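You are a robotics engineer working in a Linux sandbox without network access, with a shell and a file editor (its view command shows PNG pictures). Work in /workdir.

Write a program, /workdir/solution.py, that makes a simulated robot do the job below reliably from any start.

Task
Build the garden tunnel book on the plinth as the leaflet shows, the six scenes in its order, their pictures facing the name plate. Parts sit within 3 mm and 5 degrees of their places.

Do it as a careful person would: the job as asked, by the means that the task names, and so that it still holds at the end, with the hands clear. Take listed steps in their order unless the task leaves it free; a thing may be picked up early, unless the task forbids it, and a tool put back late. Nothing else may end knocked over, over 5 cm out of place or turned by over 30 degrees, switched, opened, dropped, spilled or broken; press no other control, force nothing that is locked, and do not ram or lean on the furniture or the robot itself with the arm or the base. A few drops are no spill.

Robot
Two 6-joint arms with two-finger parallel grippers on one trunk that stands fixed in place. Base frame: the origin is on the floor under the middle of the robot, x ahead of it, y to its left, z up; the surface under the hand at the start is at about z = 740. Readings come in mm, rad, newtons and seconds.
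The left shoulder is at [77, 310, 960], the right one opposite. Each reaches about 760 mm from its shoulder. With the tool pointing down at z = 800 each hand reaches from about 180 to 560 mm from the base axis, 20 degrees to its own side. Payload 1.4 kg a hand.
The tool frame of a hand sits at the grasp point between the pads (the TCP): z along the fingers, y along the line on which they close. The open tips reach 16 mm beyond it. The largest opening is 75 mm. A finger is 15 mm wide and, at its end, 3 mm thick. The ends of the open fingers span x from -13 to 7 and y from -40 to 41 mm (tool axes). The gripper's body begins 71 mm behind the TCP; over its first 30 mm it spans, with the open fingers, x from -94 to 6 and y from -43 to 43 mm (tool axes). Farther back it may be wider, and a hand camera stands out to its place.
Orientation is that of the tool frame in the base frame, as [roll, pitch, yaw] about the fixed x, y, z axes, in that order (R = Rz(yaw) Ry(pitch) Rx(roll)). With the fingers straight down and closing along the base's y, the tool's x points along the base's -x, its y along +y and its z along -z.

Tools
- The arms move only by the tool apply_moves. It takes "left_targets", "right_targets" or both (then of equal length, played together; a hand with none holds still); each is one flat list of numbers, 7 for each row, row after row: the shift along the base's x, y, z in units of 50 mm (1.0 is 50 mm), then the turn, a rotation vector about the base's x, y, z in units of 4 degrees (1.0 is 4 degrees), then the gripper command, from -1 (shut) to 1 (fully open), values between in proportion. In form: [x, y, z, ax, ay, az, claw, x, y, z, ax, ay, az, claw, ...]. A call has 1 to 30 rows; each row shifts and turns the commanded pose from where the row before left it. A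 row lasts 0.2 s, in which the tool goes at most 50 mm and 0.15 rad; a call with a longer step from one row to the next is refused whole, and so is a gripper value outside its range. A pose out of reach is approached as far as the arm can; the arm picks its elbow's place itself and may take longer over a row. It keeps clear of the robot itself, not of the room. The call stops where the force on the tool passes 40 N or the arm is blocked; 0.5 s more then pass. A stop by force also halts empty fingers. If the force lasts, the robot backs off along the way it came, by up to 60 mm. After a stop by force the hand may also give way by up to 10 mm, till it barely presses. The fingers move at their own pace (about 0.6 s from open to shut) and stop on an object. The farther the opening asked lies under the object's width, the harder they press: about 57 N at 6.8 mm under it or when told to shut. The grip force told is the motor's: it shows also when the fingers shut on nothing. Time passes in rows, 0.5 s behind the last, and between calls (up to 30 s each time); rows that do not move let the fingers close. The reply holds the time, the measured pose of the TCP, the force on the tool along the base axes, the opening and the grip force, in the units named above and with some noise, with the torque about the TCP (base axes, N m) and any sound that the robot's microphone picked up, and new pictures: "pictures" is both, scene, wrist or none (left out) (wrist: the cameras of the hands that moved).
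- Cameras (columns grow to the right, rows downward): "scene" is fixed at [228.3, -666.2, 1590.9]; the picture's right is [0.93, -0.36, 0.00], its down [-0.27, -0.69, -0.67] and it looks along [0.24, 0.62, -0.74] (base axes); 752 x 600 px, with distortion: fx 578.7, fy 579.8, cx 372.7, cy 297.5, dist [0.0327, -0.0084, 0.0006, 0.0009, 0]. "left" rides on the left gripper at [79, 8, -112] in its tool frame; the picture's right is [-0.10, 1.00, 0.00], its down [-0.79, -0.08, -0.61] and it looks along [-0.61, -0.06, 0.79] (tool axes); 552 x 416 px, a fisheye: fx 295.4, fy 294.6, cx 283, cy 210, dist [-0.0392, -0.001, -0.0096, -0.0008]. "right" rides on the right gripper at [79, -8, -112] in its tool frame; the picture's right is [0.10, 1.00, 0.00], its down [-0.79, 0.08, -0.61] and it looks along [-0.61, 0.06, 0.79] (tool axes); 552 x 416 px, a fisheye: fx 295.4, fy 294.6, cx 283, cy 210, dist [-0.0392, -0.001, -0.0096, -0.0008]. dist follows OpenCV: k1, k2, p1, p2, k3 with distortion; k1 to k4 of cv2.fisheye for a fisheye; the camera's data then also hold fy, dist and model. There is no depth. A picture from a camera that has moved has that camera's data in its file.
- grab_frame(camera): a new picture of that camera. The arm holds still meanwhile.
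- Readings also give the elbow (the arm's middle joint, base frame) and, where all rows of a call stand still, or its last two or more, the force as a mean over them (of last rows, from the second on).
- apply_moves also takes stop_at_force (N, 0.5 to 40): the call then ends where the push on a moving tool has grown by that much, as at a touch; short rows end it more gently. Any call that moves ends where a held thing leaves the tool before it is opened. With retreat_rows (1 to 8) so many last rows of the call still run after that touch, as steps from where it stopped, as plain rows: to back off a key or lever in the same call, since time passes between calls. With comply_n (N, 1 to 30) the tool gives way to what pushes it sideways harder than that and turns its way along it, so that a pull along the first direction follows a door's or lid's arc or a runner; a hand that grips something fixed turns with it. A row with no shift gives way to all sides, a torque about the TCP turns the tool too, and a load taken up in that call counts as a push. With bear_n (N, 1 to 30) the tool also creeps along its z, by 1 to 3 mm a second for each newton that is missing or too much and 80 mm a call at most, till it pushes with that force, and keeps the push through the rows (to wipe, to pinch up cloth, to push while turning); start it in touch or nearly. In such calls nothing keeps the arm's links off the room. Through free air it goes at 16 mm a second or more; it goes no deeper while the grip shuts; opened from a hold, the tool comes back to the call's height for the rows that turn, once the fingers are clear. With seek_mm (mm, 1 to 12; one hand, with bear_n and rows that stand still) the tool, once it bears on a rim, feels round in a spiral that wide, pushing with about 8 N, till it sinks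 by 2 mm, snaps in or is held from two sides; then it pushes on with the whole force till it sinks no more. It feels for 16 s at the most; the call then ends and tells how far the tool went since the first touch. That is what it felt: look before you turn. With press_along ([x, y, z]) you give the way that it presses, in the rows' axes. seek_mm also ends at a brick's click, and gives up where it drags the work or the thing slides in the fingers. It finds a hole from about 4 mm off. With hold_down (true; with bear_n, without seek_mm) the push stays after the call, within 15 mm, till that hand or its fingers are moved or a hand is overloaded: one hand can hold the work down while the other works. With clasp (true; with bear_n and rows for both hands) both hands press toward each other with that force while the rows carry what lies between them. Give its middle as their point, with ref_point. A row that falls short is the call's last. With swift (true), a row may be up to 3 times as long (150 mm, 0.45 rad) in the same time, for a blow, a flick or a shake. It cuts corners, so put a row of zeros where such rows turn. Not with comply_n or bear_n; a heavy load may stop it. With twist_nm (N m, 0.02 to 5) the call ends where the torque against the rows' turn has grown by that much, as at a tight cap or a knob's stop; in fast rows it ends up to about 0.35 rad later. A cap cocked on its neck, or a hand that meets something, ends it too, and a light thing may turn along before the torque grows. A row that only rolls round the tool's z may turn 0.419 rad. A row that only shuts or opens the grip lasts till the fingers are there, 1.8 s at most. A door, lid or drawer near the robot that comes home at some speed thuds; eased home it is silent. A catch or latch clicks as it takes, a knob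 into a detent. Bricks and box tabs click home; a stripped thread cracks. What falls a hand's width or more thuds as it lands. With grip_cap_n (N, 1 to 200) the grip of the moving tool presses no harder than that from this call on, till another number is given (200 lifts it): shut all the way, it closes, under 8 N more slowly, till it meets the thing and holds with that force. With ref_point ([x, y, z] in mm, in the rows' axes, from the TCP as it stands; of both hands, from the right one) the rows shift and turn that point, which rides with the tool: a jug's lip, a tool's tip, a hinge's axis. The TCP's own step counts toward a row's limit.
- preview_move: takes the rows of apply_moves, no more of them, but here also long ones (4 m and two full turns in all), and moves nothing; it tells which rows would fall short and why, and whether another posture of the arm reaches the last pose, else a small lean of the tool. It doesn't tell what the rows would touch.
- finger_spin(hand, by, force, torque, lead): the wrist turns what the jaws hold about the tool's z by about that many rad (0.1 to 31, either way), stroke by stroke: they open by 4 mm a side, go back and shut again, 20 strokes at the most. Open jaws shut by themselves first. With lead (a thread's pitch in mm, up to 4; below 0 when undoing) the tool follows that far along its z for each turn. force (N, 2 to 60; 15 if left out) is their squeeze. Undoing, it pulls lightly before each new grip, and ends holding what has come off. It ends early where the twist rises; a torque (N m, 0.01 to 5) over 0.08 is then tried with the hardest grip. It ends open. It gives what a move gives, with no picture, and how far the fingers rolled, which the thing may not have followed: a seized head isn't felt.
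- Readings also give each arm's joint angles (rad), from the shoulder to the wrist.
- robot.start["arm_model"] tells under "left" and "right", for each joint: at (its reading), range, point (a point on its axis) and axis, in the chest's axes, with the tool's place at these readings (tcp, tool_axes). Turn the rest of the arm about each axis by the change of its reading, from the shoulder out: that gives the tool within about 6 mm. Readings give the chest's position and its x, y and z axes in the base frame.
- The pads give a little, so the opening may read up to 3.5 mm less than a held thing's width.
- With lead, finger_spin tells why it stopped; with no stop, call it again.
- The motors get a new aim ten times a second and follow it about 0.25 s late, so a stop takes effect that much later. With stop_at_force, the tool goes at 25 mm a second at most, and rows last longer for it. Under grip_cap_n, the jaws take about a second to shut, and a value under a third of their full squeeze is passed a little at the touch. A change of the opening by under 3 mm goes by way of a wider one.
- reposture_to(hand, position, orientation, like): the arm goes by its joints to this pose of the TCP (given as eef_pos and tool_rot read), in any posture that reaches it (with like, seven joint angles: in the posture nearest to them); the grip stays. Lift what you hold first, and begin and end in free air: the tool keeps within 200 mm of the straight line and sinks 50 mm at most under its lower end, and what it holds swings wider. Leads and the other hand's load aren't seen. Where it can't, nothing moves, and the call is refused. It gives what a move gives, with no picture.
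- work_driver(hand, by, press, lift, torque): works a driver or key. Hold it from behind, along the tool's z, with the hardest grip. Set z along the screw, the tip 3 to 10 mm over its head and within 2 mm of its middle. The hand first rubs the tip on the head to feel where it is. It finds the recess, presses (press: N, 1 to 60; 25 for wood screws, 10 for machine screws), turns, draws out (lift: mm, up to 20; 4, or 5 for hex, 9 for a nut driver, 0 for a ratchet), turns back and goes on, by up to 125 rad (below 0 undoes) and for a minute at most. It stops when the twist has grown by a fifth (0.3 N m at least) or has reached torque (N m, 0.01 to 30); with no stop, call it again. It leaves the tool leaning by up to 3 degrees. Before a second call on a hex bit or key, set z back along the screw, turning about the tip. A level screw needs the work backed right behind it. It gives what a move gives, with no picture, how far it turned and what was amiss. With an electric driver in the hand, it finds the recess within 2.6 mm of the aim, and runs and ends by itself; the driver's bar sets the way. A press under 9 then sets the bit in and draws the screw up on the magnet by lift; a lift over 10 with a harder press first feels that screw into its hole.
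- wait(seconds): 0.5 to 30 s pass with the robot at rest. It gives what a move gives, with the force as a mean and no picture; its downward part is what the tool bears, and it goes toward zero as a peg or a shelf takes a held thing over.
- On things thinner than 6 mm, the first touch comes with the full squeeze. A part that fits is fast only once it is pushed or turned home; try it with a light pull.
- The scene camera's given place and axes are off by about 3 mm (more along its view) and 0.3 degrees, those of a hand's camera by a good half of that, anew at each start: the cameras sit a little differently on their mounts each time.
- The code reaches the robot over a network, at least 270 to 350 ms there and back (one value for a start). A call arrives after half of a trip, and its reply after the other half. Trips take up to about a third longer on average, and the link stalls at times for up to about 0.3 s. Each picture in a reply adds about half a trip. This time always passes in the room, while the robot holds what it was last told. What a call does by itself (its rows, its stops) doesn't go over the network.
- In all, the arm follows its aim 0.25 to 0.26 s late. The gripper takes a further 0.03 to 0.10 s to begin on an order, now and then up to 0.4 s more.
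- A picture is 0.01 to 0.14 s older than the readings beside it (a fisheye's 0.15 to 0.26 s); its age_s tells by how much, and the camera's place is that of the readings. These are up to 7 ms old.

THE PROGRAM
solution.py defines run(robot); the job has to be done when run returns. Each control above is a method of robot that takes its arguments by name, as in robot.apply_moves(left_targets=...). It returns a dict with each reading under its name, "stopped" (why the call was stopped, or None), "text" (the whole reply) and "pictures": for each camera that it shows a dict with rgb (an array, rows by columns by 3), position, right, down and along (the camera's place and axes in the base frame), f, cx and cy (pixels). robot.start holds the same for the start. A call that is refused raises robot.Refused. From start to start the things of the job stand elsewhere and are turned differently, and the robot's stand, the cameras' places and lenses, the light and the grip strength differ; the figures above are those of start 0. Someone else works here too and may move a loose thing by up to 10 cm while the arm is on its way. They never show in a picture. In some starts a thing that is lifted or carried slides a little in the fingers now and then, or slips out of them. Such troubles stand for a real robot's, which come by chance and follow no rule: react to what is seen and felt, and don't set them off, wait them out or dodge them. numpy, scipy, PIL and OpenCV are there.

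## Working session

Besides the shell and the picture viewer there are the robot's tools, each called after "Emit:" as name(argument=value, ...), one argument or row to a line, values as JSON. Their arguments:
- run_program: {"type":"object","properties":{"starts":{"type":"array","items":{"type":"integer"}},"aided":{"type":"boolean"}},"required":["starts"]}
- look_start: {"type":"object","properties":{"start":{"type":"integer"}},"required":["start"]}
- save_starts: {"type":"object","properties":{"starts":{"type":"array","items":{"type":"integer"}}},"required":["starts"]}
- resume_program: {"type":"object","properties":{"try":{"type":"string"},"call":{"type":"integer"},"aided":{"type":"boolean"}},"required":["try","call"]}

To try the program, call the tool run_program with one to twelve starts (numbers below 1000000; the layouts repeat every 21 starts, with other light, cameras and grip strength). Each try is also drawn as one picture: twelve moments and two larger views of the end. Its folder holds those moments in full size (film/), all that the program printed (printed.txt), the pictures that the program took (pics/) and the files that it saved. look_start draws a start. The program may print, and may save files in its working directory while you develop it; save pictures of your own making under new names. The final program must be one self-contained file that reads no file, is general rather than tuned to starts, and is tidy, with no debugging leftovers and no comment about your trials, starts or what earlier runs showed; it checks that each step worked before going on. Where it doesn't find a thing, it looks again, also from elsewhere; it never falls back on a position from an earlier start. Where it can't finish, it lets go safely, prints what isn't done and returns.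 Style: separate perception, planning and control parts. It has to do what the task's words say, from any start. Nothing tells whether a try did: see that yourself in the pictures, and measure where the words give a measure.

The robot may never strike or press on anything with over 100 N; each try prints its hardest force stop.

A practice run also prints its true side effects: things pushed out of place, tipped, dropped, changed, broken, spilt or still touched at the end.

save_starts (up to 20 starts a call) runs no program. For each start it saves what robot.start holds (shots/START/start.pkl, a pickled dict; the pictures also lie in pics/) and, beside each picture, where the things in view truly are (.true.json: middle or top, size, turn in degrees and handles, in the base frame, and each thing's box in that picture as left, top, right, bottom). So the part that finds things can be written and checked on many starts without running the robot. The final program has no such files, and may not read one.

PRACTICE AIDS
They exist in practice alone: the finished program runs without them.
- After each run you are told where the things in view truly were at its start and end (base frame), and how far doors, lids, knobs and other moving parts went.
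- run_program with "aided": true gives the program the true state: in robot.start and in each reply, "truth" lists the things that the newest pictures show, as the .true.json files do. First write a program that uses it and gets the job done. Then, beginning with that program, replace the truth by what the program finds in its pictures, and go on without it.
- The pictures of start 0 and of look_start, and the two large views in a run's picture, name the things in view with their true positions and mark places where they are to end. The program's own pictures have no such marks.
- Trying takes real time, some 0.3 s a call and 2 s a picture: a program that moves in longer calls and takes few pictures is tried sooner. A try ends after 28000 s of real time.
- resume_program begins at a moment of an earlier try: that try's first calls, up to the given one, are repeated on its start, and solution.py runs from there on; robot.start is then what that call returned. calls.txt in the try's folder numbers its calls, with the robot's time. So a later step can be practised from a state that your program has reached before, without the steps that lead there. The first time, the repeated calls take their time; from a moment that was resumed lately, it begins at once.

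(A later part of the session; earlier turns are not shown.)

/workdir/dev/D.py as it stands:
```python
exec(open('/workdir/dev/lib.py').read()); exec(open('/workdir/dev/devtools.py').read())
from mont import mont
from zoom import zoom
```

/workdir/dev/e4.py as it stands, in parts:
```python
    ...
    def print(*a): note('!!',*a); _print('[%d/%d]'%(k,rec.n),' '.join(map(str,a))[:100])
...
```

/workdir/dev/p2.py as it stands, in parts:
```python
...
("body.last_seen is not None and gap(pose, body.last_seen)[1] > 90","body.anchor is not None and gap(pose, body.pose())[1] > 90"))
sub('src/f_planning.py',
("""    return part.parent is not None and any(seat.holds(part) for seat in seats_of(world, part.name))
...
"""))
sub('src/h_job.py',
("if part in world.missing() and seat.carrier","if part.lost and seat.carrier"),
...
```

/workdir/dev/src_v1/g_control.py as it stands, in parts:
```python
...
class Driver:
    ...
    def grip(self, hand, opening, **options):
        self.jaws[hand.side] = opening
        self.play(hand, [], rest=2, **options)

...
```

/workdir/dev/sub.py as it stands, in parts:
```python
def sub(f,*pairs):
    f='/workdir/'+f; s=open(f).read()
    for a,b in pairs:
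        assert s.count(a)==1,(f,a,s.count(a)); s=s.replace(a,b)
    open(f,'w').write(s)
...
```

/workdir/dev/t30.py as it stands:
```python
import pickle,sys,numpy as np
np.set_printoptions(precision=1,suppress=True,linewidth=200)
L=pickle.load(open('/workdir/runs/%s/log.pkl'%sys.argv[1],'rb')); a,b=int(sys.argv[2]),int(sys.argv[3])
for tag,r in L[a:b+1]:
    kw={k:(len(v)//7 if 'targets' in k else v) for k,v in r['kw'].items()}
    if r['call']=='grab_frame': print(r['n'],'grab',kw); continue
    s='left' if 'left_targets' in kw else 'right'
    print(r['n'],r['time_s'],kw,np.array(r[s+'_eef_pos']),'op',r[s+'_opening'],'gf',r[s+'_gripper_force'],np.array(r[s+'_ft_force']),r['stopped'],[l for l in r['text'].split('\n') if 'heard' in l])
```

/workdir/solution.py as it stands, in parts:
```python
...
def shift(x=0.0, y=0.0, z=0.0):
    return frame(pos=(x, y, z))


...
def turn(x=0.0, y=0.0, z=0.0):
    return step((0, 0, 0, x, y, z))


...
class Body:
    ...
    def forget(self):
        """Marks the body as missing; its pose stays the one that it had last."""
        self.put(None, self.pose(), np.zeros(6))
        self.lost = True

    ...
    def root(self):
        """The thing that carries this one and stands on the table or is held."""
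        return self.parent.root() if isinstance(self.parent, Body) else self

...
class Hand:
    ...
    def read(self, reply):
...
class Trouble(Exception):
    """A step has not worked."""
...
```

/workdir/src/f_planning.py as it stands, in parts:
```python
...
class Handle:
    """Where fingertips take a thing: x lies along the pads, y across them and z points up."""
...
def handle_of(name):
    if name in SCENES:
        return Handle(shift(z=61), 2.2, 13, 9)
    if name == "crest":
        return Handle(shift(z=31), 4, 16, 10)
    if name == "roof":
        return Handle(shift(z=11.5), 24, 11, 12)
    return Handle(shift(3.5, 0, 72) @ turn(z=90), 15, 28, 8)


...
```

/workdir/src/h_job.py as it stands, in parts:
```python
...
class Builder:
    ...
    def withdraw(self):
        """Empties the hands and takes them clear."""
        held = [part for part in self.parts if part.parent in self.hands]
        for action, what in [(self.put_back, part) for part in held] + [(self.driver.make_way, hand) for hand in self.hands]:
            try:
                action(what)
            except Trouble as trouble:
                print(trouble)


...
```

```bash
cd /workdir && cp -r src dev/src_v4 && python - <<'E'
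import sys; sys.path.insert(0,'dev')
from sub import *
sub('src/f_planning.py',("Handle(shift(z=11.5), 24, 11, 12)","Handle(shift(z=12.5), 24, 10, 12)"))
sub('src/h_job.py',('''        held = [part for part in self.parts if part.parent in self.hands]
        for action, what in [(self.put_back, part) for part in held] + [(self.driver.make_way, hand) for hand in self.hands]:
            try:
                action(what)
''','''        tasks = [functools.partial(self.put_back, part) for part in self.parts if part.parent in self.hands]
        tasks += [functools.partial(self.driver.make_way, hand) for hand in self.hands]
        for task in tasks:
            try:
                task()
'''))
E
cat > dev/cfg.py <<'E'
def SETUP(b,rec):
    rng=np.random.default_rng(int(abs(rec.start['left_eef_pos'][0]*1000+rec.start['right_eef_pos'][1]*10)))
    w=b.world; T=w.things; done=set()
    def push(body,lo=50,hi=100,yaw=20):
        a=rng.uniform(0,2*np.pi); r=rng.uniform(lo,hi); y=rng.uniform(-yaw,yaw)
        body.anchor=shift(r*np.cos(a),r*np.sin(a))@body.anchor@turn(z=y)
        print('INJECT push',body.name,round(r*np.cos(a)),round(r*np.sin(a)),round(y))
    def once(key):
        if key in done: return False
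        done.add(key); return True
    take,insert,release=b.take,b.insert,b.release
    quit_at=['green','purple','pink','roof','crest','second wall'][int(rng.integers(6))]
    print('INJECT will give up at',quit_at)
    def take2(part,grip):
        if part.name=='first wall' and once(1): push(T['wall board'],30,70)
        if part.name=='blue' and once(2): print('INJECT forget board'); T['wall board'].forget(); raise Trouble('injected')
        if part.name=='purple' and once(3): push(T['roof board'],30,70)
        if part.name=='roof' and once(4) and T['plinth'] in [T['cream'].parent]: push(T['roof'],30,70)
        take(part,grip)
    def insert2(part,grip):
        if part.name=='yellow' and once(5): push(T['plinth'],30,70,12)
        if part.name==quit_at and grip.seat.carrier and grip.seat.carrier.root().name=='plinth': raise Trouble('injected failure')
        insert(part,grip)
    def release2(part,grip):
        release(part,grip)
        if part.name=='blue' and once(6): print('INJECT forget blue'); part.forget(); raise Trouble('injected')
        if part.name=='yellow' and once(7): print('INJECT forget plinth'); T['plinth'].forget(); raise Trouble('injected')
    b.take,b.insert,b.release=take2,insert2,release2
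E
python dev/build.py dev/devtools.py dev/e4.py dev/cfg.py && python -c "import ast;ast.parse(open('solution.py').read())"
```

```text
(no output)
```

Emit:
run_program(
  starts=[80,82,83,85,86,87,89,93],
)

```text
start 80: the program ran to its end; ended at 227 s after 122 calls; force stops 0; side effects: none; picture: runs/017_start80/film.png
truly, at the start (base frame, mm): weighted plinth middle [427.0, -78.0, 753.0], turned 155.0 degrees; grooved wall middle [569.0, 329.0, 799.0], turned -110.0 degrees; grooved wall middle [550.0, 277.0, 799.0], turned -110.0 degrees; blue sky scene middle [574.0, 145.0, 786.0], turned -110.0 degrees; yellow cottage scene middle [491.0, 175.0, 786.0], turned -110.0 degrees; green fence scene middle [450.0, 190.0, 786.0], turned -110.0 degrees; purple vine scene middle [487.0, -254.0, 786.0], turned -86.0 degrees; pink blossom scene middle [532.0, 160.0, 786.0], turned -110.0 degrees; cream arch scene middle [553.0, -249.0, 786.0], turned -86.0 degrees; pergola roof middle [421.0, -357.0, 757.0], turned -83.0 degrees; gold crest middle [609.0, -375.0, 772.0], turned -86.0 degrees; board for walls and scenes middle [534.0, 234.0, 751.0], turned -110.0 degrees; board for roof and scenes middle [539.0, -322.0, 750.0], turned -86.0 degrees
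truly, at the end (base frame, mm): weighted plinth middle [319.0, 4.0, 753.0], turned 131.0 degrees; grooved wall middle [570.0, 329.0, 799.0], turned -110.0 degrees; grooved wall middle [352.0, -33.0, 802.0], turned 131.0 degrees; blue sky scene middle [574.0, 145.0, 786.0], turned -110.0 degrees; yellow cottage scene middle [491.0, 175.0, 786.0], turned -110.0 degrees; green fence scene middle [450.0, 190.0, 786.0], turned -110.0 degrees; purple vine scene middle [487.0, -254.0, 786.0], turned -86.0 degrees; pink blossom scene middle [532.0, 160.0, 786.0], turned -110.0 degrees; cream arch scene middle [553.0, -249.0, 786.0], turned -86.0 degrees; pergola roof middle [421.0, -357.0, 757.0], turned -83.0 degrees; gold crest middle [609.0, -375.0, 772.0], turned -86.0 degrees; board for roof and scenes middle [539.0, -322.0, 750.0], turned -86.0 degrees; board for walls and scenes middle [534.0, 234.0, 751.0], turned -110.0 degrees
[0/0] INJECT will give up at second wall
[3/32] INJECT push wall board 15 60 -9
[3/34] the first wall is not where it was
[3/63] the first wall has not gone in
[4/96] injected failure
[4/96] injected failure
[4/96] injected failure
[4/96] injected failure
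[4/96] injected failure
[4/96] injected failure
[4/96] NOT DONE ['second wall', 'blue', 'yellow', 'green', 'purple', 'pink', 'cream', 'roof', 'crest']

start 82: the program ran to its end; ended at 389 s after 211 calls; force stops 0; side effects: none; picture: runs/017_start82/film.png
truly, at the start (base frame, mm): weighted plinth middle [425.0, 47.0, 753.0], turned 93.0 degrees; grooved wall middle [530.0, 439.0, 799.0], turned -88.0 degrees; grooved wall middle [532.0, 384.0, 799.0], turned -88.0 degrees; blue sky scene middle [604.0, 270.0, 786.0], turned -88.0 degrees; yellow cottage scene middle [516.0, 267.0, 786.0], turned -88.0 degrees; green fence scene middle [472.0, 266.0, 786.0], turned -88.0 degrees; purple vine scene middle [496.0, -162.0, 786.0], turned -93.0 degrees; pink blossom scene middle [560.0, 269.0, 786.0], turned -88.0 degrees; cream arch scene middle [562.0, -165.0, 786.0], turned -93.0 degrees; pergola roof middle [450.0, -340.0, 760.0], turned -104.0 degrees; gold crest middle [602.0, -297.0, 772.0], turned -93.0 degrees; board for roof and scenes middle [539.0, -236.0, 750.0], turned -93.0 degrees; board for walls and scenes middle [534.0, 338.0, 751.0], turned -88.0 degrees
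truly, at the end (base frame, mm): weighted plinth middle [328.0, 2.0, 753.0], turned 131.0 degrees; grooved wall middle [295.0, 39.0, 802.0], turned -49.0 degrees; grooved wall middle [360.0, -36.0, 802.0], turned 131.0 degrees; blue sky scene middle [297.0, -25.0, 803.0], turned 131.0 degrees; yellow cottage scene middle [311.0, -15.0, 803.0], turned 131.0 degrees; green fence scene middle [512.0, 268.0, 760.0], turned -88.0 degrees; purple vine scene middle [496.0, -162.0, 786.0], turned -93.0 degrees; pink blossom scene middle [560.0, 269.0, 786.0], turned -88.0 degrees; pergola roof middle [450.0, -340.0, 760.0], turned -104.0 degrees; gold crest middle [602.0, -297.0, 772.0], turned -93.0 degrees; board for walls and scenes middle [534.0, 338.0, 751.0], turned -88.0 degrees; board for roof and scenes middle [539.0, -236.0, 750.0], turned -93.0 degrees
[0/0] INJECT will give up at green
[1/16] the plinth has been moved
[3/33] INJECT push wall board -53 -34 17
[3/35] the first wall has been moved
[5/97] INJECT forget board
[5/97] injected
[5/133] INJECT forget blue
[5/133] injected
[6/145] INJECT push plinth -27 37 6
[6/152] the yellow's place has been moved
[6/175] INJECT forget plinth
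[6/175] injected
[7/190] injected failure
[7/190] injected failure
[7/190] injected failure
[7/190] injected failure
[7/190] injected failure
[7/190] injected failure
[7/190] NOT DONE ['green', 'purple', 'pink', 'cream', 'roof', 'crest']
[7/209] the green has not gone in

start 83: the program ran to its end; ended at 429 s after 251 calls; force stops 0; side effects: none; picture: runs/017_start83/film.png
truly, at the start (base frame, mm): weighted plinth middle [334.0, -34.0, 753.0], turned -81.0 degrees; grooved wall middle [546.0, 309.0, 799.0], turned -95.0 degrees; grooved wall middle [541.0, 254.0, 799.0], turned -95.0 degrees; blue sky scene middle [599.0, 132.0, 786.0], turned -95.0 degrees; yellow cottage scene middle [512.0, 140.0, 786.0], turned -95.0 degrees; green fence scene middle [468.0, 144.0, 786.0], turned -95.0 degrees; purple vine scene middle [492.0, -235.0, 786.0], turned -88.0 degrees; pink blossom scene middle [555.0, 136.0, 786.0], turned -95.0 degrees; cream arch scene middle [558.0, -233.0, 786.0], turned -88.0 degrees; pergola roof middle [398.0, -228.0, 757.0], turned 68.0 degrees; gold crest middle [609.0, -361.0, 772.0], turned -88.0 degrees; board for walls and scenes middle [537.0, 208.0, 751.0], turned -95.0 degrees; board for roof and scenes middle [541.0, -305.0, 750.0], turned -88.0 degrees
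truly, at the end (base frame, mm): weighted plinth middle [316.0, 2.0, 753.0], turned -49.0 degrees; grooved wall middle [349.0, -36.0, 802.0], turned 131.0 degrees; grooved wall middle [284.0, 40.0, 802.0], turned -49.0 degrees; blue sky scene middle [347.0, 28.0, 803.0], turned -49.0 degrees; yellow cottage scene middle [334.0, 19.0, 803.0], turned -50.0 degrees; green fence scene middle [323.0, 7.0, 803.0], turned -50.0 degrees; purple vine scene middle [495.0, -236.0, 786.0], turned -88.0 degrees; pink blossom scene middle [554.0, 135.0, 786.0], turned -95.0 degrees; cream arch scene middle [558.0, -233.0, 786.0], turned -88.0 degrees; pergola roof middle [398.0, -228.0, 757.0], turned 68.0 degrees; gold crest middle [609.0, -361.0, 772.0], turned -88.0 degrees; board for roof and scenes middle [541.0, -305.0, 750.0], turned -88.0 degrees; board for walls and scenes middle [537.0, 207.0, 751.0], turned -95.0 degrees
[0/0] INJECT will give up at purple
[3/32] INJECT push wall board -7 -39 -20
[3/34] the first wall has been moved
[5/100] INJECT forget board
[5/100] injected
[5/135] INJECT forget blue
[5/135] injected
[6/147] INJECT push plinth -35 28 -6
[6/153] the yellow's place has been moved
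[6/174] INJECT forget plinth
[6/174] injected
[8/211] INJECT push roof board 57 -13 16
[8/213] the purple has been moved
[8/224] injected failure
[8/224] injected failure
[8/224] injected failure
[8/224] injected failure
[8/224] injected failure
[8/224] NOT DONE ['purple', 'pink', 'cream', 'roof', 'crest']

start 85: the program ran to its end; ended at 467 s after 274 calls; force stops 0; side effects: none; picture: runs/017_start85/film.png
truly, at the start (base frame, mm): weighted plinth middle [354.0, 89.0, 753.0], turned -104.0 degrees; grooved wall middle [543.0, 489.0, 799.0], turned -92.0 degrees; grooved wall middle [541.0, 434.0, 799.0], turned -92.0 degrees; blue sky scene middle [604.0, 315.0, 786.0], turned -92.0 degrees; yellow cottage scene middle [516.0, 319.0, 786.0], turned -92.0 degrees; green fence scene middle [472.0, 320.0, 786.0], turned -92.0 degrees; purple vine scene middle [489.0, -94.0, 786.0], turned -92.0 degrees; pink blossom scene middle [560.0, 317.0, 786.0], turned -92.0 degrees; cream arch scene middle [555.0, -97.0, 786.0], turned -92.0 degrees; pergola roof middle [457.0, -283.0, 760.0], turned -147.0 degrees; gold crest middle [597.0, -228.0, 772.0], turned -92.0 degrees; board for walls and scenes middle [539.0, 388.0, 751.0], turned -92.0 degrees; board for roof and scenes middle [533.0, -168.0, 750.0], turned -92.0 degrees
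truly, at the end (base frame, mm): weighted plinth middle [324.0, 16.0, 753.0], turned -47.0 degrees; grooved wall middle [358.0, -20.0, 802.0], turned 133.0 degrees; grooved wall middle [291.0, 52.0, 802.0], turned -47.0 degrees; blue sky scene middle [354.0, 43.0, 803.0], turned -47.0 degrees; yellow cottage scene middle [342.0, 32.0, 803.0], turned -47.0 degrees; green fence scene middle [330.0, 21.0, 803.0], turned -48.0 degrees; purple vine scene middle [453.0, -92.0, 753.0], turned -92.0 degrees; pink blossom scene middle [560.0, 317.0, 786.0], turned -92.0 degrees; cream arch scene middle [555.0, -97.0, 786.0], turned -92.0 degrees; pergola roof middle [457.0, -283.0, 760.0], turned -147.0 degrees; gold crest middle [597.0, -228.0, 772.0], turned -92.0 degrees; board for walls and scenes middle [539.0, 388.0, 751.0], turned -92.0 degrees; board for roof and scenes middle [533.0, -168.0, 750.0], turned -92.0 degrees
[0/0] INJECT will give up at purple
[1/16] the plinth has been moved
[3/33] INJECT push wall board 23 -60 2
[3/35] the first wall is not where it was
[5/99] INJECT forget board
[5/99] injected
[5/144] INJECT forget blue
[5/144] injected
[6/157] INJECT push plinth 13 -29 3
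[6/164] the yellow's place has been moved
[6/194] INJECT forget plinth
[6/194] injected
[8/233] INJECT push roof board 24 -23 0
[8/236] the purple has been moved
[8/247] injected failure
[8/247] injected failure
[8/247] injected failure
[8/247] injected failure
[8/247] injected failure
[8/247] NOT DONE ['purple', 'pink', 'cream', 'roof', 'crest']
[8/272] the purple has not gone in

start 86: the program ran to its end; ended at 486 s after 289 calls; force stops 0; side effects: none; picture: runs/017_start86/film.png
truly, at the start (base frame, mm): weighted plinth middle [589.0, -8.0, 753.0], turned -92.0 degrees; grooved wall middle [530.0, 331.0, 799.0], turned -90.0 degrees; grooved wall middle [530.0, 276.0, 799.0], turned -90.0 degrees; blue sky scene middle [598.0, 160.0, 786.0], turned -90.0 degrees; yellow cottage scene middle [510.0, 160.0, 786.0], turned -90.0 degrees; green fence scene middle [466.0, 160.0, 786.0], turned -90.0 degrees; purple vine scene middle [484.0, -248.0, 786.0], turned -90.0 degrees; pink blossom scene middle [554.0, 160.0, 786.0], turned -90.0 degrees; cream arch scene middle [550.0, -248.0, 786.0], turned -90.0 degrees; pergola roof middle [371.0, -25.0, 751.0], turned 37.0 degrees; gold crest middle [596.0, -378.0, 772.0], turned -90.0 degrees; board for walls and scenes middle [530.0, 230.0, 751.0], turned -90.0 degrees; board for roof and scenes middle [530.0, -320.0, 750.0], turned -90.0 degrees
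truly, at the end (base frame, mm): weighted plinth middle [325.0, -30.0, 753.0], turned -51.0 degrees; grooved wall middle [356.0, -68.0, 802.0], turned 129.0 degrees; grooved wall middle [293.0, 9.0, 802.0], turned -51.0 degrees; blue sky scene middle [356.0, -5.0, 803.0], turned -51.0 degrees; yellow cottage scene middle [343.0, -14.0, 803.0], turned -51.0 degrees; green fence scene middle [331.0, -26.0, 803.0], turned -51.0 degrees; purple vine scene middle [486.0, -248.0, 786.0], turned -90.0 degrees; pink blossom scene middle [554.0, 160.0, 786.0], turned -90.0 degrees; cream arch scene middle [550.0, -248.0, 786.0], turned -90.0 degrees; pergola roof middle [316.0, 239.0, 751.0], turned 37.0 degrees; gold crest middle [596.0, -378.0, 772.0], turned -90.0 degrees; board for roof and scenes middle [530.0, -320.0, 750.0], turned -90.0 degrees; board for walls and scenes middle [530.0, 230.0, 751.0], turned -90.0 degrees
[0/0] INJECT will give up at purple
[3/64] INJECT push wall board 9 39 -20
[3/66] the first wall is not where it was
[5/139] INJECT forget board
[5/139] injected
[5/174] INJECT forget blue
[5/174] injected
[6/187] INJECT push plinth 25 -29 -5
[6/194] the yellow's place has been moved
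[6/215] INJECT forget plinth
[6/215] injected
[8/249] INJECT push roof board 20 45 -12
[8/251] the right hand has not got to its place
[8/253] the right hand has not got to its place
[8/255] the purple has been moved
[8/266] injected failure
[8/266] injected failure
[8/266] injected failure
[8/266] NOT DONE ['purple', 'pink', 'cream', 'roof', 'crest']

start 87: the program ran to its end; ended at 649 s after 351 calls; force stops 0; side effects: none; picture: runs/017_start87/film.png
truly, at the start (base frame, mm): weighted plinth middle [546.0, -31.0, 753.0], turned 95.0 degrees; grooved wall middle [536.0, 365.0, 799.0], turned -95.0 degrees; grooved wall middle [532.0, 310.0, 799.0], turned -95.0 degrees; blue sky scene middle [590.0, 188.0, 786.0], turned -95.0 degrees; yellow cottage scene middle [503.0, 195.0, 786.0], turned -95.0 degrees; green fence scene middle [459.0, 199.0, 786.0], turned -95.0 degrees; purple vine scene middle [484.0, -198.0, 786.0], turned -90.0 degrees; pink blossom scene middle [546.0, 192.0, 786.0], turned -95.0 degrees; cream arch scene middle [550.0, -198.0, 786.0], turned -90.0 degrees; pergola roof middle [512.0, -375.0, 760.0], turned 83.0 degrees; gold crest middle [596.0, -328.0, 772.0], turned -90.0 degrees; board for roof and scenes middle [530.0, -270.0, 750.0], turned -90.0 degrees; board for walls and scenes middle [528.0, 264.0, 751.0], turned -95.0 degrees
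truly, at the end (base frame, mm): weighted plinth middle [327.0, -1.0, 753.0], turned 130.0 degrees; grooved wall middle [296.0, 37.0, 802.0], turned -50.0 degrees; grooved wall middle [360.0, -39.0, 802.0], turned 130.0 degrees; blue sky scene middle [298.0, -27.0, 803.0], turned 130.0 degrees; yellow cottage scene middle [310.0, -17.0, 803.0], turned 130.0 degrees; green fence scene middle [322.0, -7.0, 803.0], turned 130.0 degrees; purple vine scene middle [334.0, 5.0, 803.0], turned 130.0 degrees; pink blossom scene middle [346.0, 14.0, 803.0], turned 130.0 degrees; cream arch scene middle [359.0, 25.0, 803.0], turned 130.0 degrees; pergola roof middle [512.0, -375.0, 760.0], turned 83.0 degrees; gold crest middle [596.0, -328.0, 772.0], turned -90.0 degrees; board for walls and scenes middle [528.0, 264.0, 751.0], turned -95.0 degrees; board for roof and scenes middle [530.0, -270.0, 750.0], turned -90.0 degrees
[0/0] INJECT will give up at roof
[3/30] INJECT push wall board -43 -25 12
[3/32] the first wall has been moved
[5/94] INJECT forget board
[5/94] injected
[5/131] INJECT forget blue
[5/131] injected
[6/143] INJECT push plinth -48 -39 -1
[6/150] the yellow's place has been moved
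[6/172] INJECT forget plinth
[6/172] injected
[8/212] INJECT push roof board 5 44 -9
[8/214] the right hand has not got to its place
[8/216] the right hand has not got to its place
[8/218] the purple has been moved
[11/316] INJECT push roof -11 38 15
[11/319] the roof has been moved
[11/328] injected failure
[11/328] injected failure
[11/328] injected failure
[11/328] injected failure
[11/328] injected failure
[11/328] NOT DONE ['roof', 'crest']

start 89: the program ran to its end; ended at 501 s after 268 calls; force stops 0; side effects: none; picture: runs/017_start89/film.png
truly, at the start (base frame, mm): weighted plinth middle [456.0, 110.0, 753.0], turned -162.0 degrees; grooved wall middle [536.0, 460.0, 799.0], turned -94.0 degrees; grooved wall middle [533.0, 405.0, 799.0], turned -94.0 degrees; blue sky scene middle [593.0, 285.0, 786.0], turned -94.0 degrees; yellow cottage scene middle [505.0, 291.0, 786.0], turned -94.0 degrees; green fence scene middle [461.0, 293.0, 786.0], turned -94.0 degrees; purple vine scene middle [506.0, -111.0, 786.0], turned -88.0 degrees; pink blossom scene middle [549.0, 288.0, 786.0], turned -94.0 degrees; cream arch scene middle [572.0, -108.0, 786.0], turned -88.0 degrees; pergola roof middle [433.0, -275.0, 758.0], turned 35.0 degrees; gold crest middle [623.0, -237.0, 772.0], turned -88.0 degrees; board for roof and scenes middle [555.0, -181.0, 750.0], turned -88.0 degrees; board for walls and scenes middle [530.0, 359.0, 751.0], turned -94.0 degrees
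truly, at the end (base frame, mm): weighted plinth middle [320.0, 7.0, 753.0], turned 131.0 degrees; grooved wall middle [288.0, 45.0, 802.0], turned -49.0 degrees; grooved wall middle [353.0, -30.0, 802.0], turned 131.0 degrees; blue sky scene middle [290.0, -19.0, 803.0], turned 131.0 degrees; yellow cottage scene middle [302.0, -7.0, 803.0], turned 131.0 degrees; green fence scene middle [315.0, 2.0, 803.0], turned 131.0 degrees; purple vine scene middle [505.0, -111.0, 786.0], turned -88.0 degrees; pink blossom scene middle [549.0, 288.0, 786.0], turned -94.0 degrees; cream arch scene middle [572.0, -108.0, 786.0], turned -88.0 degrees; pergola roof middle [433.0, -275.0, 758.0], turned 35.0 degrees; gold crest middle [623.0, -237.0, 772.0], turned -88.0 degrees; board for walls and scenes middle [530.0, 359.0, 751.0], turned -94.0 degrees; board for roof and scenes middle [555.0, -181.0, 750.0], turned -88.0 degrees
[0/0] INJECT will give up at purple
[3/33] INJECT push wall board -37 -8 -14
[3/35] the first wall is not where it was
[5/103] INJECT forget board
[5/103] injected
[5/145] INJECT forget blue
[5/145] injected
[6/157] INJECT push plinth -59 -12 5
[6/164] the yellow's place has been moved
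[6/195] INJECT forget plinth
[6/195] injected
[8/230] INJECT push roof board 62 -18 12
[8/233] the purple has been moved
[8/245] injected failure
[8/245] injected failure
[8/245] injected failure
[8/245] injected failure
[8/245] injected failure
[8/245] NOT DONE ['purple', 'pink', 'cream', 'roof', 'crest']

start 93: the program ran to its end; ended at 532 s after 266 calls; force stops 0; side effects: none; picture: runs/017_start93/film.png
truly, at the start (base frame, mm): weighted plinth middle [414.0, 76.0, 753.0], turned -31.0 degrees; grooved wall middle [551.0, 424.0, 799.0], turned -94.0 degrees; grooved wall middle [547.0, 369.0, 799.0], turned -94.0 degrees; blue sky scene middle [608.0, 249.0, 786.0], turned -94.0 degrees; yellow cottage scene middle [520.0, 254.0, 786.0], turned -94.0 degrees; green fence scene middle [476.0, 257.0, 786.0], turned -94.0 degrees; purple vine scene middle [467.0, -159.0, 786.0], turned -75.0 degrees; pink blossom scene middle [564.0, 251.0, 786.0], turned -94.0 degrees; cream arch scene middle [530.0, -141.0, 786.0], turned -75.0 degrees; pergola roof middle [506.0, -369.0, 759.0], turned -102.0 degrees; gold crest middle [610.0, -254.0, 772.0], turned -75.0 degrees; board for walls and scenes middle [544.0, 323.0, 751.0], turned -94.0 degrees; board for roof and scenes middle [531.0, -216.0, 750.0], turned -75.0 degrees
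truly, at the end (base frame, mm): weighted plinth middle [327.0, 2.0, 753.0], turned -48.0 degrees; grooved wall middle [580.0, 376.0, 770.0], turned -112.0 degrees; grooved wall middle [294.0, 39.0, 802.0], turned -48.0 degrees; blue sky scene middle [608.0, 249.0, 786.0], turned -94.0 degrees; yellow cottage scene middle [520.0, 254.0, 786.0], turned -94.0 degrees; green fence scene middle [476.0, 257.0, 786.0], turned -94.0 degrees; purple vine scene middle [467.0, -159.0, 786.0], turned -75.0 degrees; pink blossom scene middle [564.0, 251.0, 786.0], turned -94.0 degrees; cream arch scene middle [530.0, -141.0, 786.0], turned -75.0 degrees; pergola roof middle [506.0, -369.0, 759.0], turned -102.0 degrees; gold crest middle [610.0, -254.0, 772.0], turned -75.0 degrees; board for walls and scenes middle [544.0, 323.0, 751.0], turned -94.0 degrees; board for roof and scenes middle [531.0, -216.0, 750.0], turned -75.0 degrees
[0/0] INJECT will give up at purple
[3/31] INJECT push wall board -4 63 16
[3/33] the first wall has been moved
[4/73] the left arm has stopped: stopped in row 5 (left hand): the held thing left the tool; the commanded 
[4/112] cannot find: second wall
[4/150] cannot find: second wall
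[4/188] cannot find: second wall
[4/226] cannot find: second wall
[4/264] cannot find: second wall
[4/264] NOT DONE ['second wall', 'blue', 'yellow', 'green', 'purple', 'pink', 'cream', 'roof', 'crest']
```

```bash
cd /workdir && python dev/t30.py 017_start93 60 76; grep -n "== step 4" -A32 runs/017_start93/notes.txt | cut -c1-260
```

```text
60 124.9 {'left_targets': 3} [294.5  36.9 899.1] op 22.3 gf 0.1 [-1.2  1.1 -1.4] None []
61 grab {'camera': 'right'}
62 131.4 {'left_targets': 17} [546.8 424.8 880.5] op 31.3 gf 0.0 [4.5 0.6 0.3] None []
63 grab {'camera': 'left'}
64 133.6 {'left_targets': 2} [548.2 423.  871.6] op 31.3 gf 0.0 [4.7 1.3 0.2] None []
65 135.3 {'left_targets': 4} [549.  422.9 838.7] op 31.3 gf 0.1 [ 0.3 -0.6  1.3] None []
66 grab {'camera': 'left'}
67 138.4 {'left_targets': 2} [547.6 423.5 835. ] op 31.3 gf 0.1 [0.5 0.2 1.1] None []
68 140.5 {'left_targets': 2, 'grip_cap_n': 30} [548.1 422.7 834.6] op 14.4 gf 31.4 [2.2 0.1 1.6] None []
69 142.1 {'left_targets': 3} [547.9 422.9 840.9] op 14.4 gf 31.0 [-0.1  1.4 -1.5] None []
70 143.3 {'left_targets': 2} [547.5 421.9 852.8] op 14.4 gf 30.8 [-0.6  0.7 -2.3] None []
71 grab {'camera': 'left'}
72 150.2 {'right_targets': 21} [ 282.9 -361.4  949.6] op 74.9 gf 0.0 [1.6 0.3 0.1] None []
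73 153.0 {'left_targets': 5} [543.5 420.9 971.4] op 0.0 gf 46.2 [3.4 0.3 2.8] stopped in row 5 (left hand): the held thing left the tool; the commanded pose is now the measured one []
74 154.9 {'left_targets': 2} [543.5 420.8 971. ] op 31.0 gf 0.0 [-0.2  1.   0.2] None []
75 156.9 {'left_targets': 5} [487.4 469.3 948.7] op 74.9 gf 0.0 [3.6 1.4 1.3] None []
76 grab {'camera': 'left'}
72:== step 4 call 61 t 124.90 real 192 cpu 25
73-take second wall left flip 0 tilt 15
74-   look l second wall BL 816/71 W2 219/74 blue 37/95 yell 189/64 gree 210/77 pink 191/73 f 56/96 f 59/96
75-   aim [-1.33  1.96 44.74] lean -0.04 joints [-0.24  0.93  0.85  1.11  1.52 -0.28]
76-   second guess second wall 330.46 0.49 189.13 0.27
77-   second guess second wall 330.46 0.49 242.96 0.25
78-   look l second wall BL 725/69 W2 330/48 blue 42/95 yell 205/71 gree 137/71 pink 181/78 f 56/96 f 59/98
79-   aim [ 1.27 -0.05  3.31] lean -0.09 joints [-0.24  0.94  1.    0.94  1.51 -0.28]
80-   closing lean 0 abs -0.09
81-   shut 14.40 [-0.06 -0.43  0.84  0.07 -0.1   0.03]
82-   second guess second wall 227.65 0.50 230.65 0.51
83-   look l second wall BL 765/73 W2 227/49 blue 41/91 yell 202/67 gree 181/72 pink 188/80
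84-   REPLY l t 153.00 F [3.4 0.3 2.8] miss [ 0.8  0.5 -1.  -0.2  0.3  0. ] op 0.00 ['stopped in row 5 (left hand): the held thing left the tool; the commanded pose is now the measured one'] stopped in row 5 (left hand): the held thing left the tool; the comma
85-!! the left arm has stopped: stopped in row 5 (left hand): the held thing left the tool; the commanded pose is now the measured one
86-   view l plin 131/99 roof 47/79 cres 3/40 BL 483/60 BR 177/99 W1 31/96 blue 14/83 yell 102/89 gree 137/65 purp 7/32 pink 38/75 f 67/73 f 76/71
87-  fit W2 197/1 [552.23 427.24 748.71  -0.01  -0.02 -93.74]
88-  fit W2 68/7 [362.39 -36.03 751.91   0.05   0.03 132.19]
89-   view l plin 194/89 roof 222/81 BL 245/71 BR 434/84 blue 27/97 yell 77/26 gree 24/87 purp 87/91 pink 70/87 crea 30/46 f 72/76 f 76/68
90-  fit  [551.94 427.84 748.71  -0.01  -0.02 -93.69]
91-  fit W2 603/3 [362.34 -36.21 751.92   0.05   0.04 132.23]
92-   view l plin 375/99 roof 123/94 cres 37/85 BR 384/95 W1 221/75 purp 53/81 crea 88/76 f 89/68 f 93/58
93-  fit  [552.05 427.81 748.72  -0.01  -0.02 -93.7 ]
94-  fit W2 209/0 [362.37 -36.17 751.9    0.06   0.04 132.24]
95-   view l plin 360/99 roof 103/80 BL 769/69 BR 221/95 W1 95/94 blue 75/88 yell 225/61 gree 247/64 purp 12/39 pink 188/82 crea 22/47 f 72/76 f 76/69
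96-  fit W2 285/6 [552.1  428.41 748.73  -0.    -0.02 -93.7 ]
97-  fit W2 251/0 [362.37 -36.18 751.89   0.06   0.04 132.24]
98-   view l plin 193/94 BL 550/94 BR 217/81 W1 140/85 blue 124/99 yell 183/59 gree 213/100 pink 186/84 f 72/72 f 76/68
99-  fit  [551.96 428.4  748.73   0.    -0.02 -93.68]
100-  fit  [362.35 -36.17 751.89   0.06   0.04 132.25]
101-   view r plin 303/96 roof 345/85 cres 50/88 BL 295/65 BR 694/93 W1 288/97 yell 40/52 gree 18/49 purp 160/73 pink 43/55 crea 217/88 f 80/81 f 71/74
102-  fit W2 69/4 [552.12 428.18 748.73  -0.    -0.02 -93.7 ]
103-  fit W2 200/0 [362.3  -36.32 751.9    0.06   0.05 132.23]
104-   view r plin 164/99 roof 18/16 cres 51/89 BL 18/92 BR 826/93 W1 278/94 purp 83/53 crea 196/79 f 80/71 f 72/70
```

View /workdir/runs/017_start93/film.png

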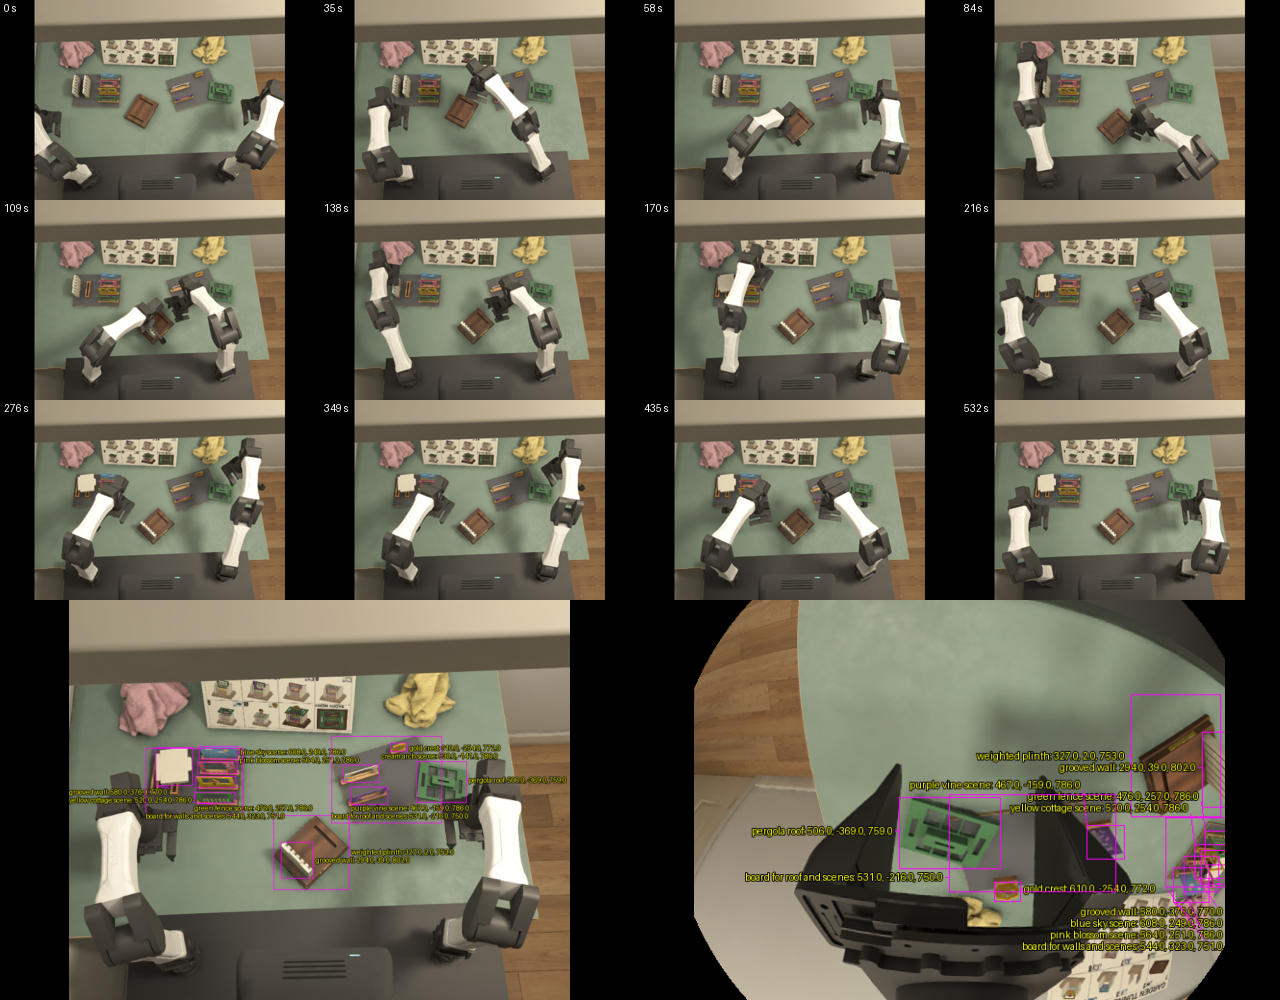

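```bash
cd /workdir && grep -n "INJECT push roof board" -B2 -A16 runs/017_start87/notes.txt | cut -c1-250; python dev/t30.py 017_start87 210 220; echo; grep -n "has not gone in" -B22 -A3 runs/017_start80/notes.txt | cut -c1-230
```

```text
228-  seated 1 0.78 0.00 [0. 0. 0. 0. 0. 0.]
229-== step 8 call 212 t 389.70 real 657 cpu 77
230:!! INJECT push roof board 5 44 -9
231-take purple right flip 0 tilt 10
232-   REPLY r t 400.60 F [-0.1 -0.1  1.4] miss [ 15.6  34.1  77.4 -25.4   4.4   5.5] op 19.80 ['right hand out of reach, approached as far as the arm can: row 22 (row 22: joint 4 at its end (1 is at the shoulder); short by 7.0 mm and 0.105 rad)'] No
233-!! the right hand has not got to its place
234-take purple right flip 180 tilt 5
235-   REPLY r t 402.90 F [-0.7 -0.9  1.3] miss [   6.8   37.7   56.9  113.    14.4 -118.9] op 19.80 ['right hand out of reach, approached as far as the arm can: row 1 (row 1: joint 4 at its end (1 is at the shoulder); short by 4.0 mm and 0.122 rad)'
236-   REPLY r t 405.80 F [-0.8  0.   1.8] miss [ -95.2  -13.4   22.1   68.2   28.4 -112.8] op 19.80 [] None
237-!! the right hand has not got to its place
238-take purple right flip 180 tilt 5
239-   second guess roof board 1128.05 0.02 965.68 0.90
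240-   look r purple plin 268/98 BR 622/94 W1 196/96 W2 244/83 blue 26/89 yell 34/9 gree 22/81 purp 140/82 crea 202/83 f 70/100 f 56/96
241-!! the purple has been moved
242-take purple right flip 0 tilt 10
243-   REPLY r t 423.80 F [ 1.6  0.8 -0.5] miss [-0.2 -0.9 32.7  0.6  0.5  0.4] op 19.80 [] None
244-   look r purple roof 169/90 cres 28/64 BR 658/81 purp 103/58 crea 195/90 f 69/86 f 54/85
245-   aim [-3.99  4.5  34.79] lean 3.25 joints [0.21 0.74 1.28 1.19 1.74 1.8 ]
246-   look r purple roof 167/96 cres 35/80 BR 665/84 purp 122/77 crea 207/90 f 70/84 f 55/89
210 388.3 {'left_targets': 2} [322.7   3.4 838.8] op 8.6 gf 0.1 [-0.4 -0.7  1.1] None []
211 389.7 {'left_targets': 3} [324.4   3.5 882.5] op 8.6 gf 0.1 [-0.5 -0.5 -1.2] None []
212 grab {'camera': 'right'}
213 395.2 {'left_targets': 14} [279.7 355.2 949.4] op 8.6 gf 0.1 [2.1 1.1 1.4] None []
214 400.6 {'right_targets': 29} [ 509.3 -114.5  916.7] op 19.8 gf 0.1 [-0.1 -0.1  1.4] None []
215 402.9 {'right_targets': 30} [ 509.6 -114.3  917. ] op 19.8 gf 0.1 [-0.7 -0.9  1.3] None []
216 405.8 {'right_targets': 10} [ 407.6 -165.4  882.2] op 19.8 gf 0.0 [-0.8  0.   1.8] None []
217 412.9 {'right_targets': 26} [ 502.  -150.1  861. ] op 19.8 gf 0.0 [-0.3 -0.3 -0.1] None []
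218 grab {'camera': 'right'}
219 423.8 {'right_targets': 30} [ 485.6 -195.4  891.3] op 19.8 gf 0.1 [ 1.6  0.8 -0.5] None []
220 425.0 {'right_targets': 2} [ 485.9 -194.5  857.5] op 19.8 gf 0.1 [-1.8  0.7 -0.3] None []

54-  fit BL 641/71 W1 158/89 W2 227/75 blue 22/92 yell 159/50 gree 197/64 pink 80/84 [ 531.84  233.95  739.98   -0.     -0.01 -109.69]
55-take first wall left flip 0 tilt 10
56-   look l first wall plin 55/93 roof 4/65 cres 13/97 BL 715/86 BR 223/97 W1 220/81 W2 505/83 blue 84/96 yell 216/37 gree 235/71 pink 213/80 crea 7/92 f 56/98 f 56/100
57-   aim [ 0.55 -3.37 50.74] lean -0.08 joints [ 0.06  0.95  0.79  1.22  1.52 -0.33]
58-   look l first wall cres 13/86 BL 763/79 BR 176/97 W1 213/54 W2 610/86 blue 31/100 yell 240/44 gree 264/73 pink 230/83 crea 8/82 f 56/98 f 55/94
59-   aim [-0.66  0.64  2.02] lean -0.13 joints [ 0.05  0.97  0.94  1.06  1.52 -0.33]
60-   closing lean 0 abs -0.13
61-   shut 14.60 [ 0.1   0.96  1.53 -0.17  0.03 -0.16]
62-   look l first wall plin 8/68 cres 12/94 BL 704/78 BR 187/97 W1 165/70 W2 606/85 blue 50/98 yell 221/69 gree 266/71 pink 239/80 crea 9/62
63-   look r first wall plin 384/94 BL 318/91 W1 137/54 W2 84/15 yell 5/68 purp 60/96 pink 4/57 f 83/60 f 89/42
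64-   look l first wall plin 465/77 roof 319/91 BR 236/87 W1 175/82 purp 64/90
65-  offset 2.77 15.10 [ 2.75 -0.26 15.1  -0.37  0.02  0.03] in hand [ 0.26 -0.02  1.33 -0.22  0.3  -0.09]
66-   look r first wall plin 361/93 BL 319/91 W1 101/68 W2 85/16 yell 6/71 purp 60/96 pink 4/41 f 83/60 f 89/41
67-   look l first wall plin 445/77 roof 303/93 BR 216/87 W1 185/79 purp 54/90
68-  offset 0.58 5.31 [-0.32  0.04  5.31 -0.02 -0.34 -0.39] in hand [ 0.17 -0.03  1.56 -0.28  0.26 -0.11]
69-   look r first wall plin 356/94 BL 319/92 W1 117/68 W2 83/14 yell 6/71 purp 60/96 pink 4/55 f 84/60 f 89/41
70-   look l first wall plin 444/77 roof 302/93 BR 215/89 W1 185/79 purp 52/85
71-  offset 0.50 0.79 [ 0.3  -0.23  0.79  0.05 -0.09 -0.3 ] in hand [ 0.04 -0.05  1.85 -0.33  0.23 -0.16]
72-   REPLY l t 137.40 F [ 0.5 -1.5 13.2] miss [ 1.   0.2  7.4 -0.1 -0.2 -0.1] op 14.30 [] None
73-   look r first wall plin 331/88 BL 320/92 W1 105/61 W2 85/14 yell 6/63 purp 60/95 pink 4/60 f 85/62 f 88/42
74-   look l first wall plin 445/72 roof 305/93 BR 217/88 W1 185/79 purp 59/88
75-  offset 2.44 -1.37 [-2.29 -0.1  -1.37 -0.05  0.59 -0.23] in hand [ 0.03 -0.04  1.85 -0.23  0.32 -0.16]
76:!! the first wall has not gone in
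77-   look r first wall plin 383/96 BL 318/93 W1 139/53 W2 85/18 yell 6/71 purp 59/96 pink 4/57 f 85/62 f 89/41
78-   look l first wall plin 452/74 roof 308/93 BR 238/89 W1 173/77 purp 63/92
79-  offset 1.58 12.75 [ 1.43 -0.18 12.75 -0.09  0.24  0.22] in hand [ 0.21 -0.02  1.3  -0.16  0.37 -0.12]
```

```bash
cd /workdir && grep -n "NOT DONE" -A60 runs/017_start82/notes.txt | grep -v "look\|second guess" | cut -c1-230|head -20; grep -n "NOT DONE" -A70 runs/017_start85/notes.txt | grep -v "look\|second guess" | cut -c1-230|head -20; cat dev/R.py
```

```text
206:!! NOT DONE ['green', 'purple', 'pink', 'cream', 'roof', 'crest']
210-  offset 0.34 17.43 [ 0.19 -0.1  17.43  0.65 -0.01 -0.3 ] in hand [ 2.23  0.17  0.25 -0.34 -0.34 -0.13]
213-  offset 1.10 6.95 [ 0.17 -0.82  6.95 -0.18 -0.17 -0.35] in hand [ 2.18  0.21  0.25 -0.32 -0.43 -0.18]
217-  offset 1.14 2.69 [-0.1   0.78  2.69  0.13  0.08 -0.46] in hand [ 2.16  0.25  0.2  -0.3  -0.45 -0.24]
218-   REPLY l t 371.70 F [-2.4  0.2 13.3] miss [ 1.1 -0.1  5.2 -0.  -0.1 -0.2] op 1.40 [] None
222-  offset 2.25 -5.37 [-0.83  2.12 -5.37 -0.01 -0.07 -0.16] in hand [ 1.8   0.23 -0.31 -0.61 -0.54 -0.3 ]
223-   REPLY l t 374.90 F [-1.7  2.2 25.5] miss [ 2.1  0.2  6.7  0.  -0.4 -0.1] op 1.40 [] None
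228-  offset 2.74 -5.78 [-1.08  2.6  -5.78 -1.22  0.   -0.18] in hand [ 1.3  -0.05 -0.03 -2.7  -0.58 -0.53]
229-   REPLY l t 378.80 F [-0.9  1.   1. ] miss [ -2.9   0.3 -10.9   0.    0.7  -0. ] op 20.20 [] None
230-!! the green has not gone in
231-plinth [327.18   1.97 740.03   0.02  -0.03 131.6 ]
232-roof [ 451.4  -338.84  748.07    0.07    0.11   75.85]
233-crest [ 603.15 -294.95  748.53   -0.14    0.29  -92.2 ]
234-wall board [531.63 339.54 740.04   0.    -0.01 -87.98]
235-roof board [ 539.69 -234.07  740.19    0.07    0.04  -92.28]
236-first wall [362.47 -37.76 752.     0.05   0.17 131.55]
237-second wall [291.98  41.6  752.19  -0.17   0.45 -48.51]
238-blue [297.01 -24.82 766.31   0.22   1.34 131.47]
239-yellow [309.66 -13.69 765.92   0.23   0.26 131.68]
240-purple [ 498.62 -160.65  749.03    2.39   -2.76  -92.33]
258:!! NOT DONE ['purple', 'pink', 'cream', 'roof', 'crest']
261-  offset 1.67 22.46 [-1.15 -1.53 22.46 -0.2   0.16  0.18] in hand [-2.01 -0.15  3.3   0.01  0.27  0.1 ]
264-  offset 2.66 3.90 [-2.65  0.86  3.9  -0.36  0.32  0.19] in hand [-2.02 -0.18  3.49 -0.09  0.4   0.15]
267-  offset 2.74 -2.61 [ 0.49 -2.56 -2.61 -0.59 -0.06  0.23] in hand [-2.   -0.22  3.62 -0.12  0.44  0.19]
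270-  offset 2.16 3.07 [-0.03  1.99  3.07  0.53  0.01 -0.22] in hand [-1.99 -0.23  3.63 -0.13  0.44  0.19]
273-  offset 1.23 2.62 [ 0.52  1.06  2.62  0.36 -0.03 -0.22] in hand [-1.98 -0.23  3.67 -0.14  0.45  0.19]
274-   REPLY r t 451.10 F [2.7 1.3 7.3] miss [ 0.8  0.2  6.2 -0.  -0.   0.1] op 1.40 [] None
277-  offset 0.91 -5.19 [-0.27  0.78 -5.19 -0.07  0.05  0.16] in hand [-1.73 -0.29  2.6  -0.28  0.48  0.23]
278-   REPLY r t 454.20 F [-1.8 -0.5 15.4] miss [ 1.1 -0.   7.1  0.2 -0.7  0. ] op 1.40 [] None
282-  offset 1.32 -4.60 [-0.47  1.23 -4.6  -0.56 -0.05 -0.12] in hand [-1.98 -0.4   3.42 -1.73  0.07  0.03]
283-   REPLY r t 458.20 F [-1.1  0.4  1.4] miss [-2.3 -0.9 -8.4 -0.3  0.7  0.1] op 20.20 [] None
284-!! the purple has not gone in
285-plinth [323.23  15.9  740.02  -0.01   0.06 -47.3 ]
286-roof [ 454.6  -284.19  748.39    0.07    0.18   32.91]
287-crest [ 594.76 -228.39  748.65    0.22   -0.24  -92.11]
288-wall board [539.13 386.32 740.04  -0.06   0.03 -92.48]
289-roof board [ 531.13 -168.29  739.98    0.08   -0.08  -92.1 ]
290-first wall [287.33  54.67 752.48  -0.08   0.3  -47.25]
291-second wall [359.16 -23.32 752.11   0.18   0.37 132.58]
292-blue [352.36  42.35 765.84  -0.22   0.38 -47.23]
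exec(open('/workdir/dev/D.py').read())
import os,io,contextlib
def views(run,force=False):
    """replays a run with its own program; one record for each picture"""
    d='/workdir/runs/'+run; L=pickle.load(open(d+'/log.pkl','rb'))
    if force or not os.path.exists(d+'/views.pkl'):
        class Fake:
            Refused=Exception; start=L[0][1]; i=0
            def __getattr__(s,k):
                def f(**kw):
                    s.i+=1; assert L[s.i][1]['call']==k; return L[s.i][1]
                return f
        G={}; exec(open(d+'/solution.py').read(),G); fk=Fake(); VV={}; G['Rec'].save=lambda s:None
        def snapshot(w,H): return dict(cam=H.camera.pose(),tool=H.pose(),poses={b.name:b.pose() for b in w.placed()},held={b.name:b.parent.side for b in w.placed() if hasattr(b.parent,'side')},parents={b.name:getattr(b.parent,'name',None) for b in w.placed()},
            grip={'%s%d'%(h.side,k):b.pose() for h in w.hands.values() for k,b in enumerate([h]+h.fingers)},errors=w.state[H.rows].copy(),foot=w.state[H.foot.rows].copy(),joints=H.joints.copy())
        def hook(name):
            old=getattr(G['World'],name)
            def f(w,H,pic,*a):
                v=VV.setdefault(fk.i,dict(i=fk.i,n=L[fk.i][1]['n'],tag=L[fk.i][0],side=H.side,before=snapshot(w,H),mask=np.packbits(w.mask(H,pic)))); r=old(w,H,pic,*a); v.update(snapshot(w,H)); return r
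            setattr(G['World'],name,f)
        for n in ('survey','track','discover'): hook(n)
        cwd=os.getcwd(); os.makedirs('/tmp/x',exist_ok=True); os.chdir('/tmp/x')
        try:
            with contextlib.redirect_stdout(io.StringIO()): G['run'](fk)
        except Exception as e: print(run,repr(e),fk.i)
        os.chdir(cwd); pickle.dump(list(VV.values()),open(d+'/views.pkl','wb'))
    V=pickle.load(open(d+'/views.pkl','rb'))
    for v in V: v['data']=L[v['i']][1]['pictures'][v['side']]; v['mask']=np.unpackbits(v['mask']).reshape(416,552)>0
    return V,L
SH=all_shapes()
def show(v,before=False,s=2,names=None):
    u=dict(v,**v['before']) if before else v; pic,out=view_outlines(u,SH,names or list(u['poses'])); im=np.ascontiguousarray(draw(pic,out,s)[::-1,::-1]); cv2.putText(im,'%d %s%s'%(v['n'],v['side'],' before'*before),(10,30),0,1,(0,255,255),2); return im
```

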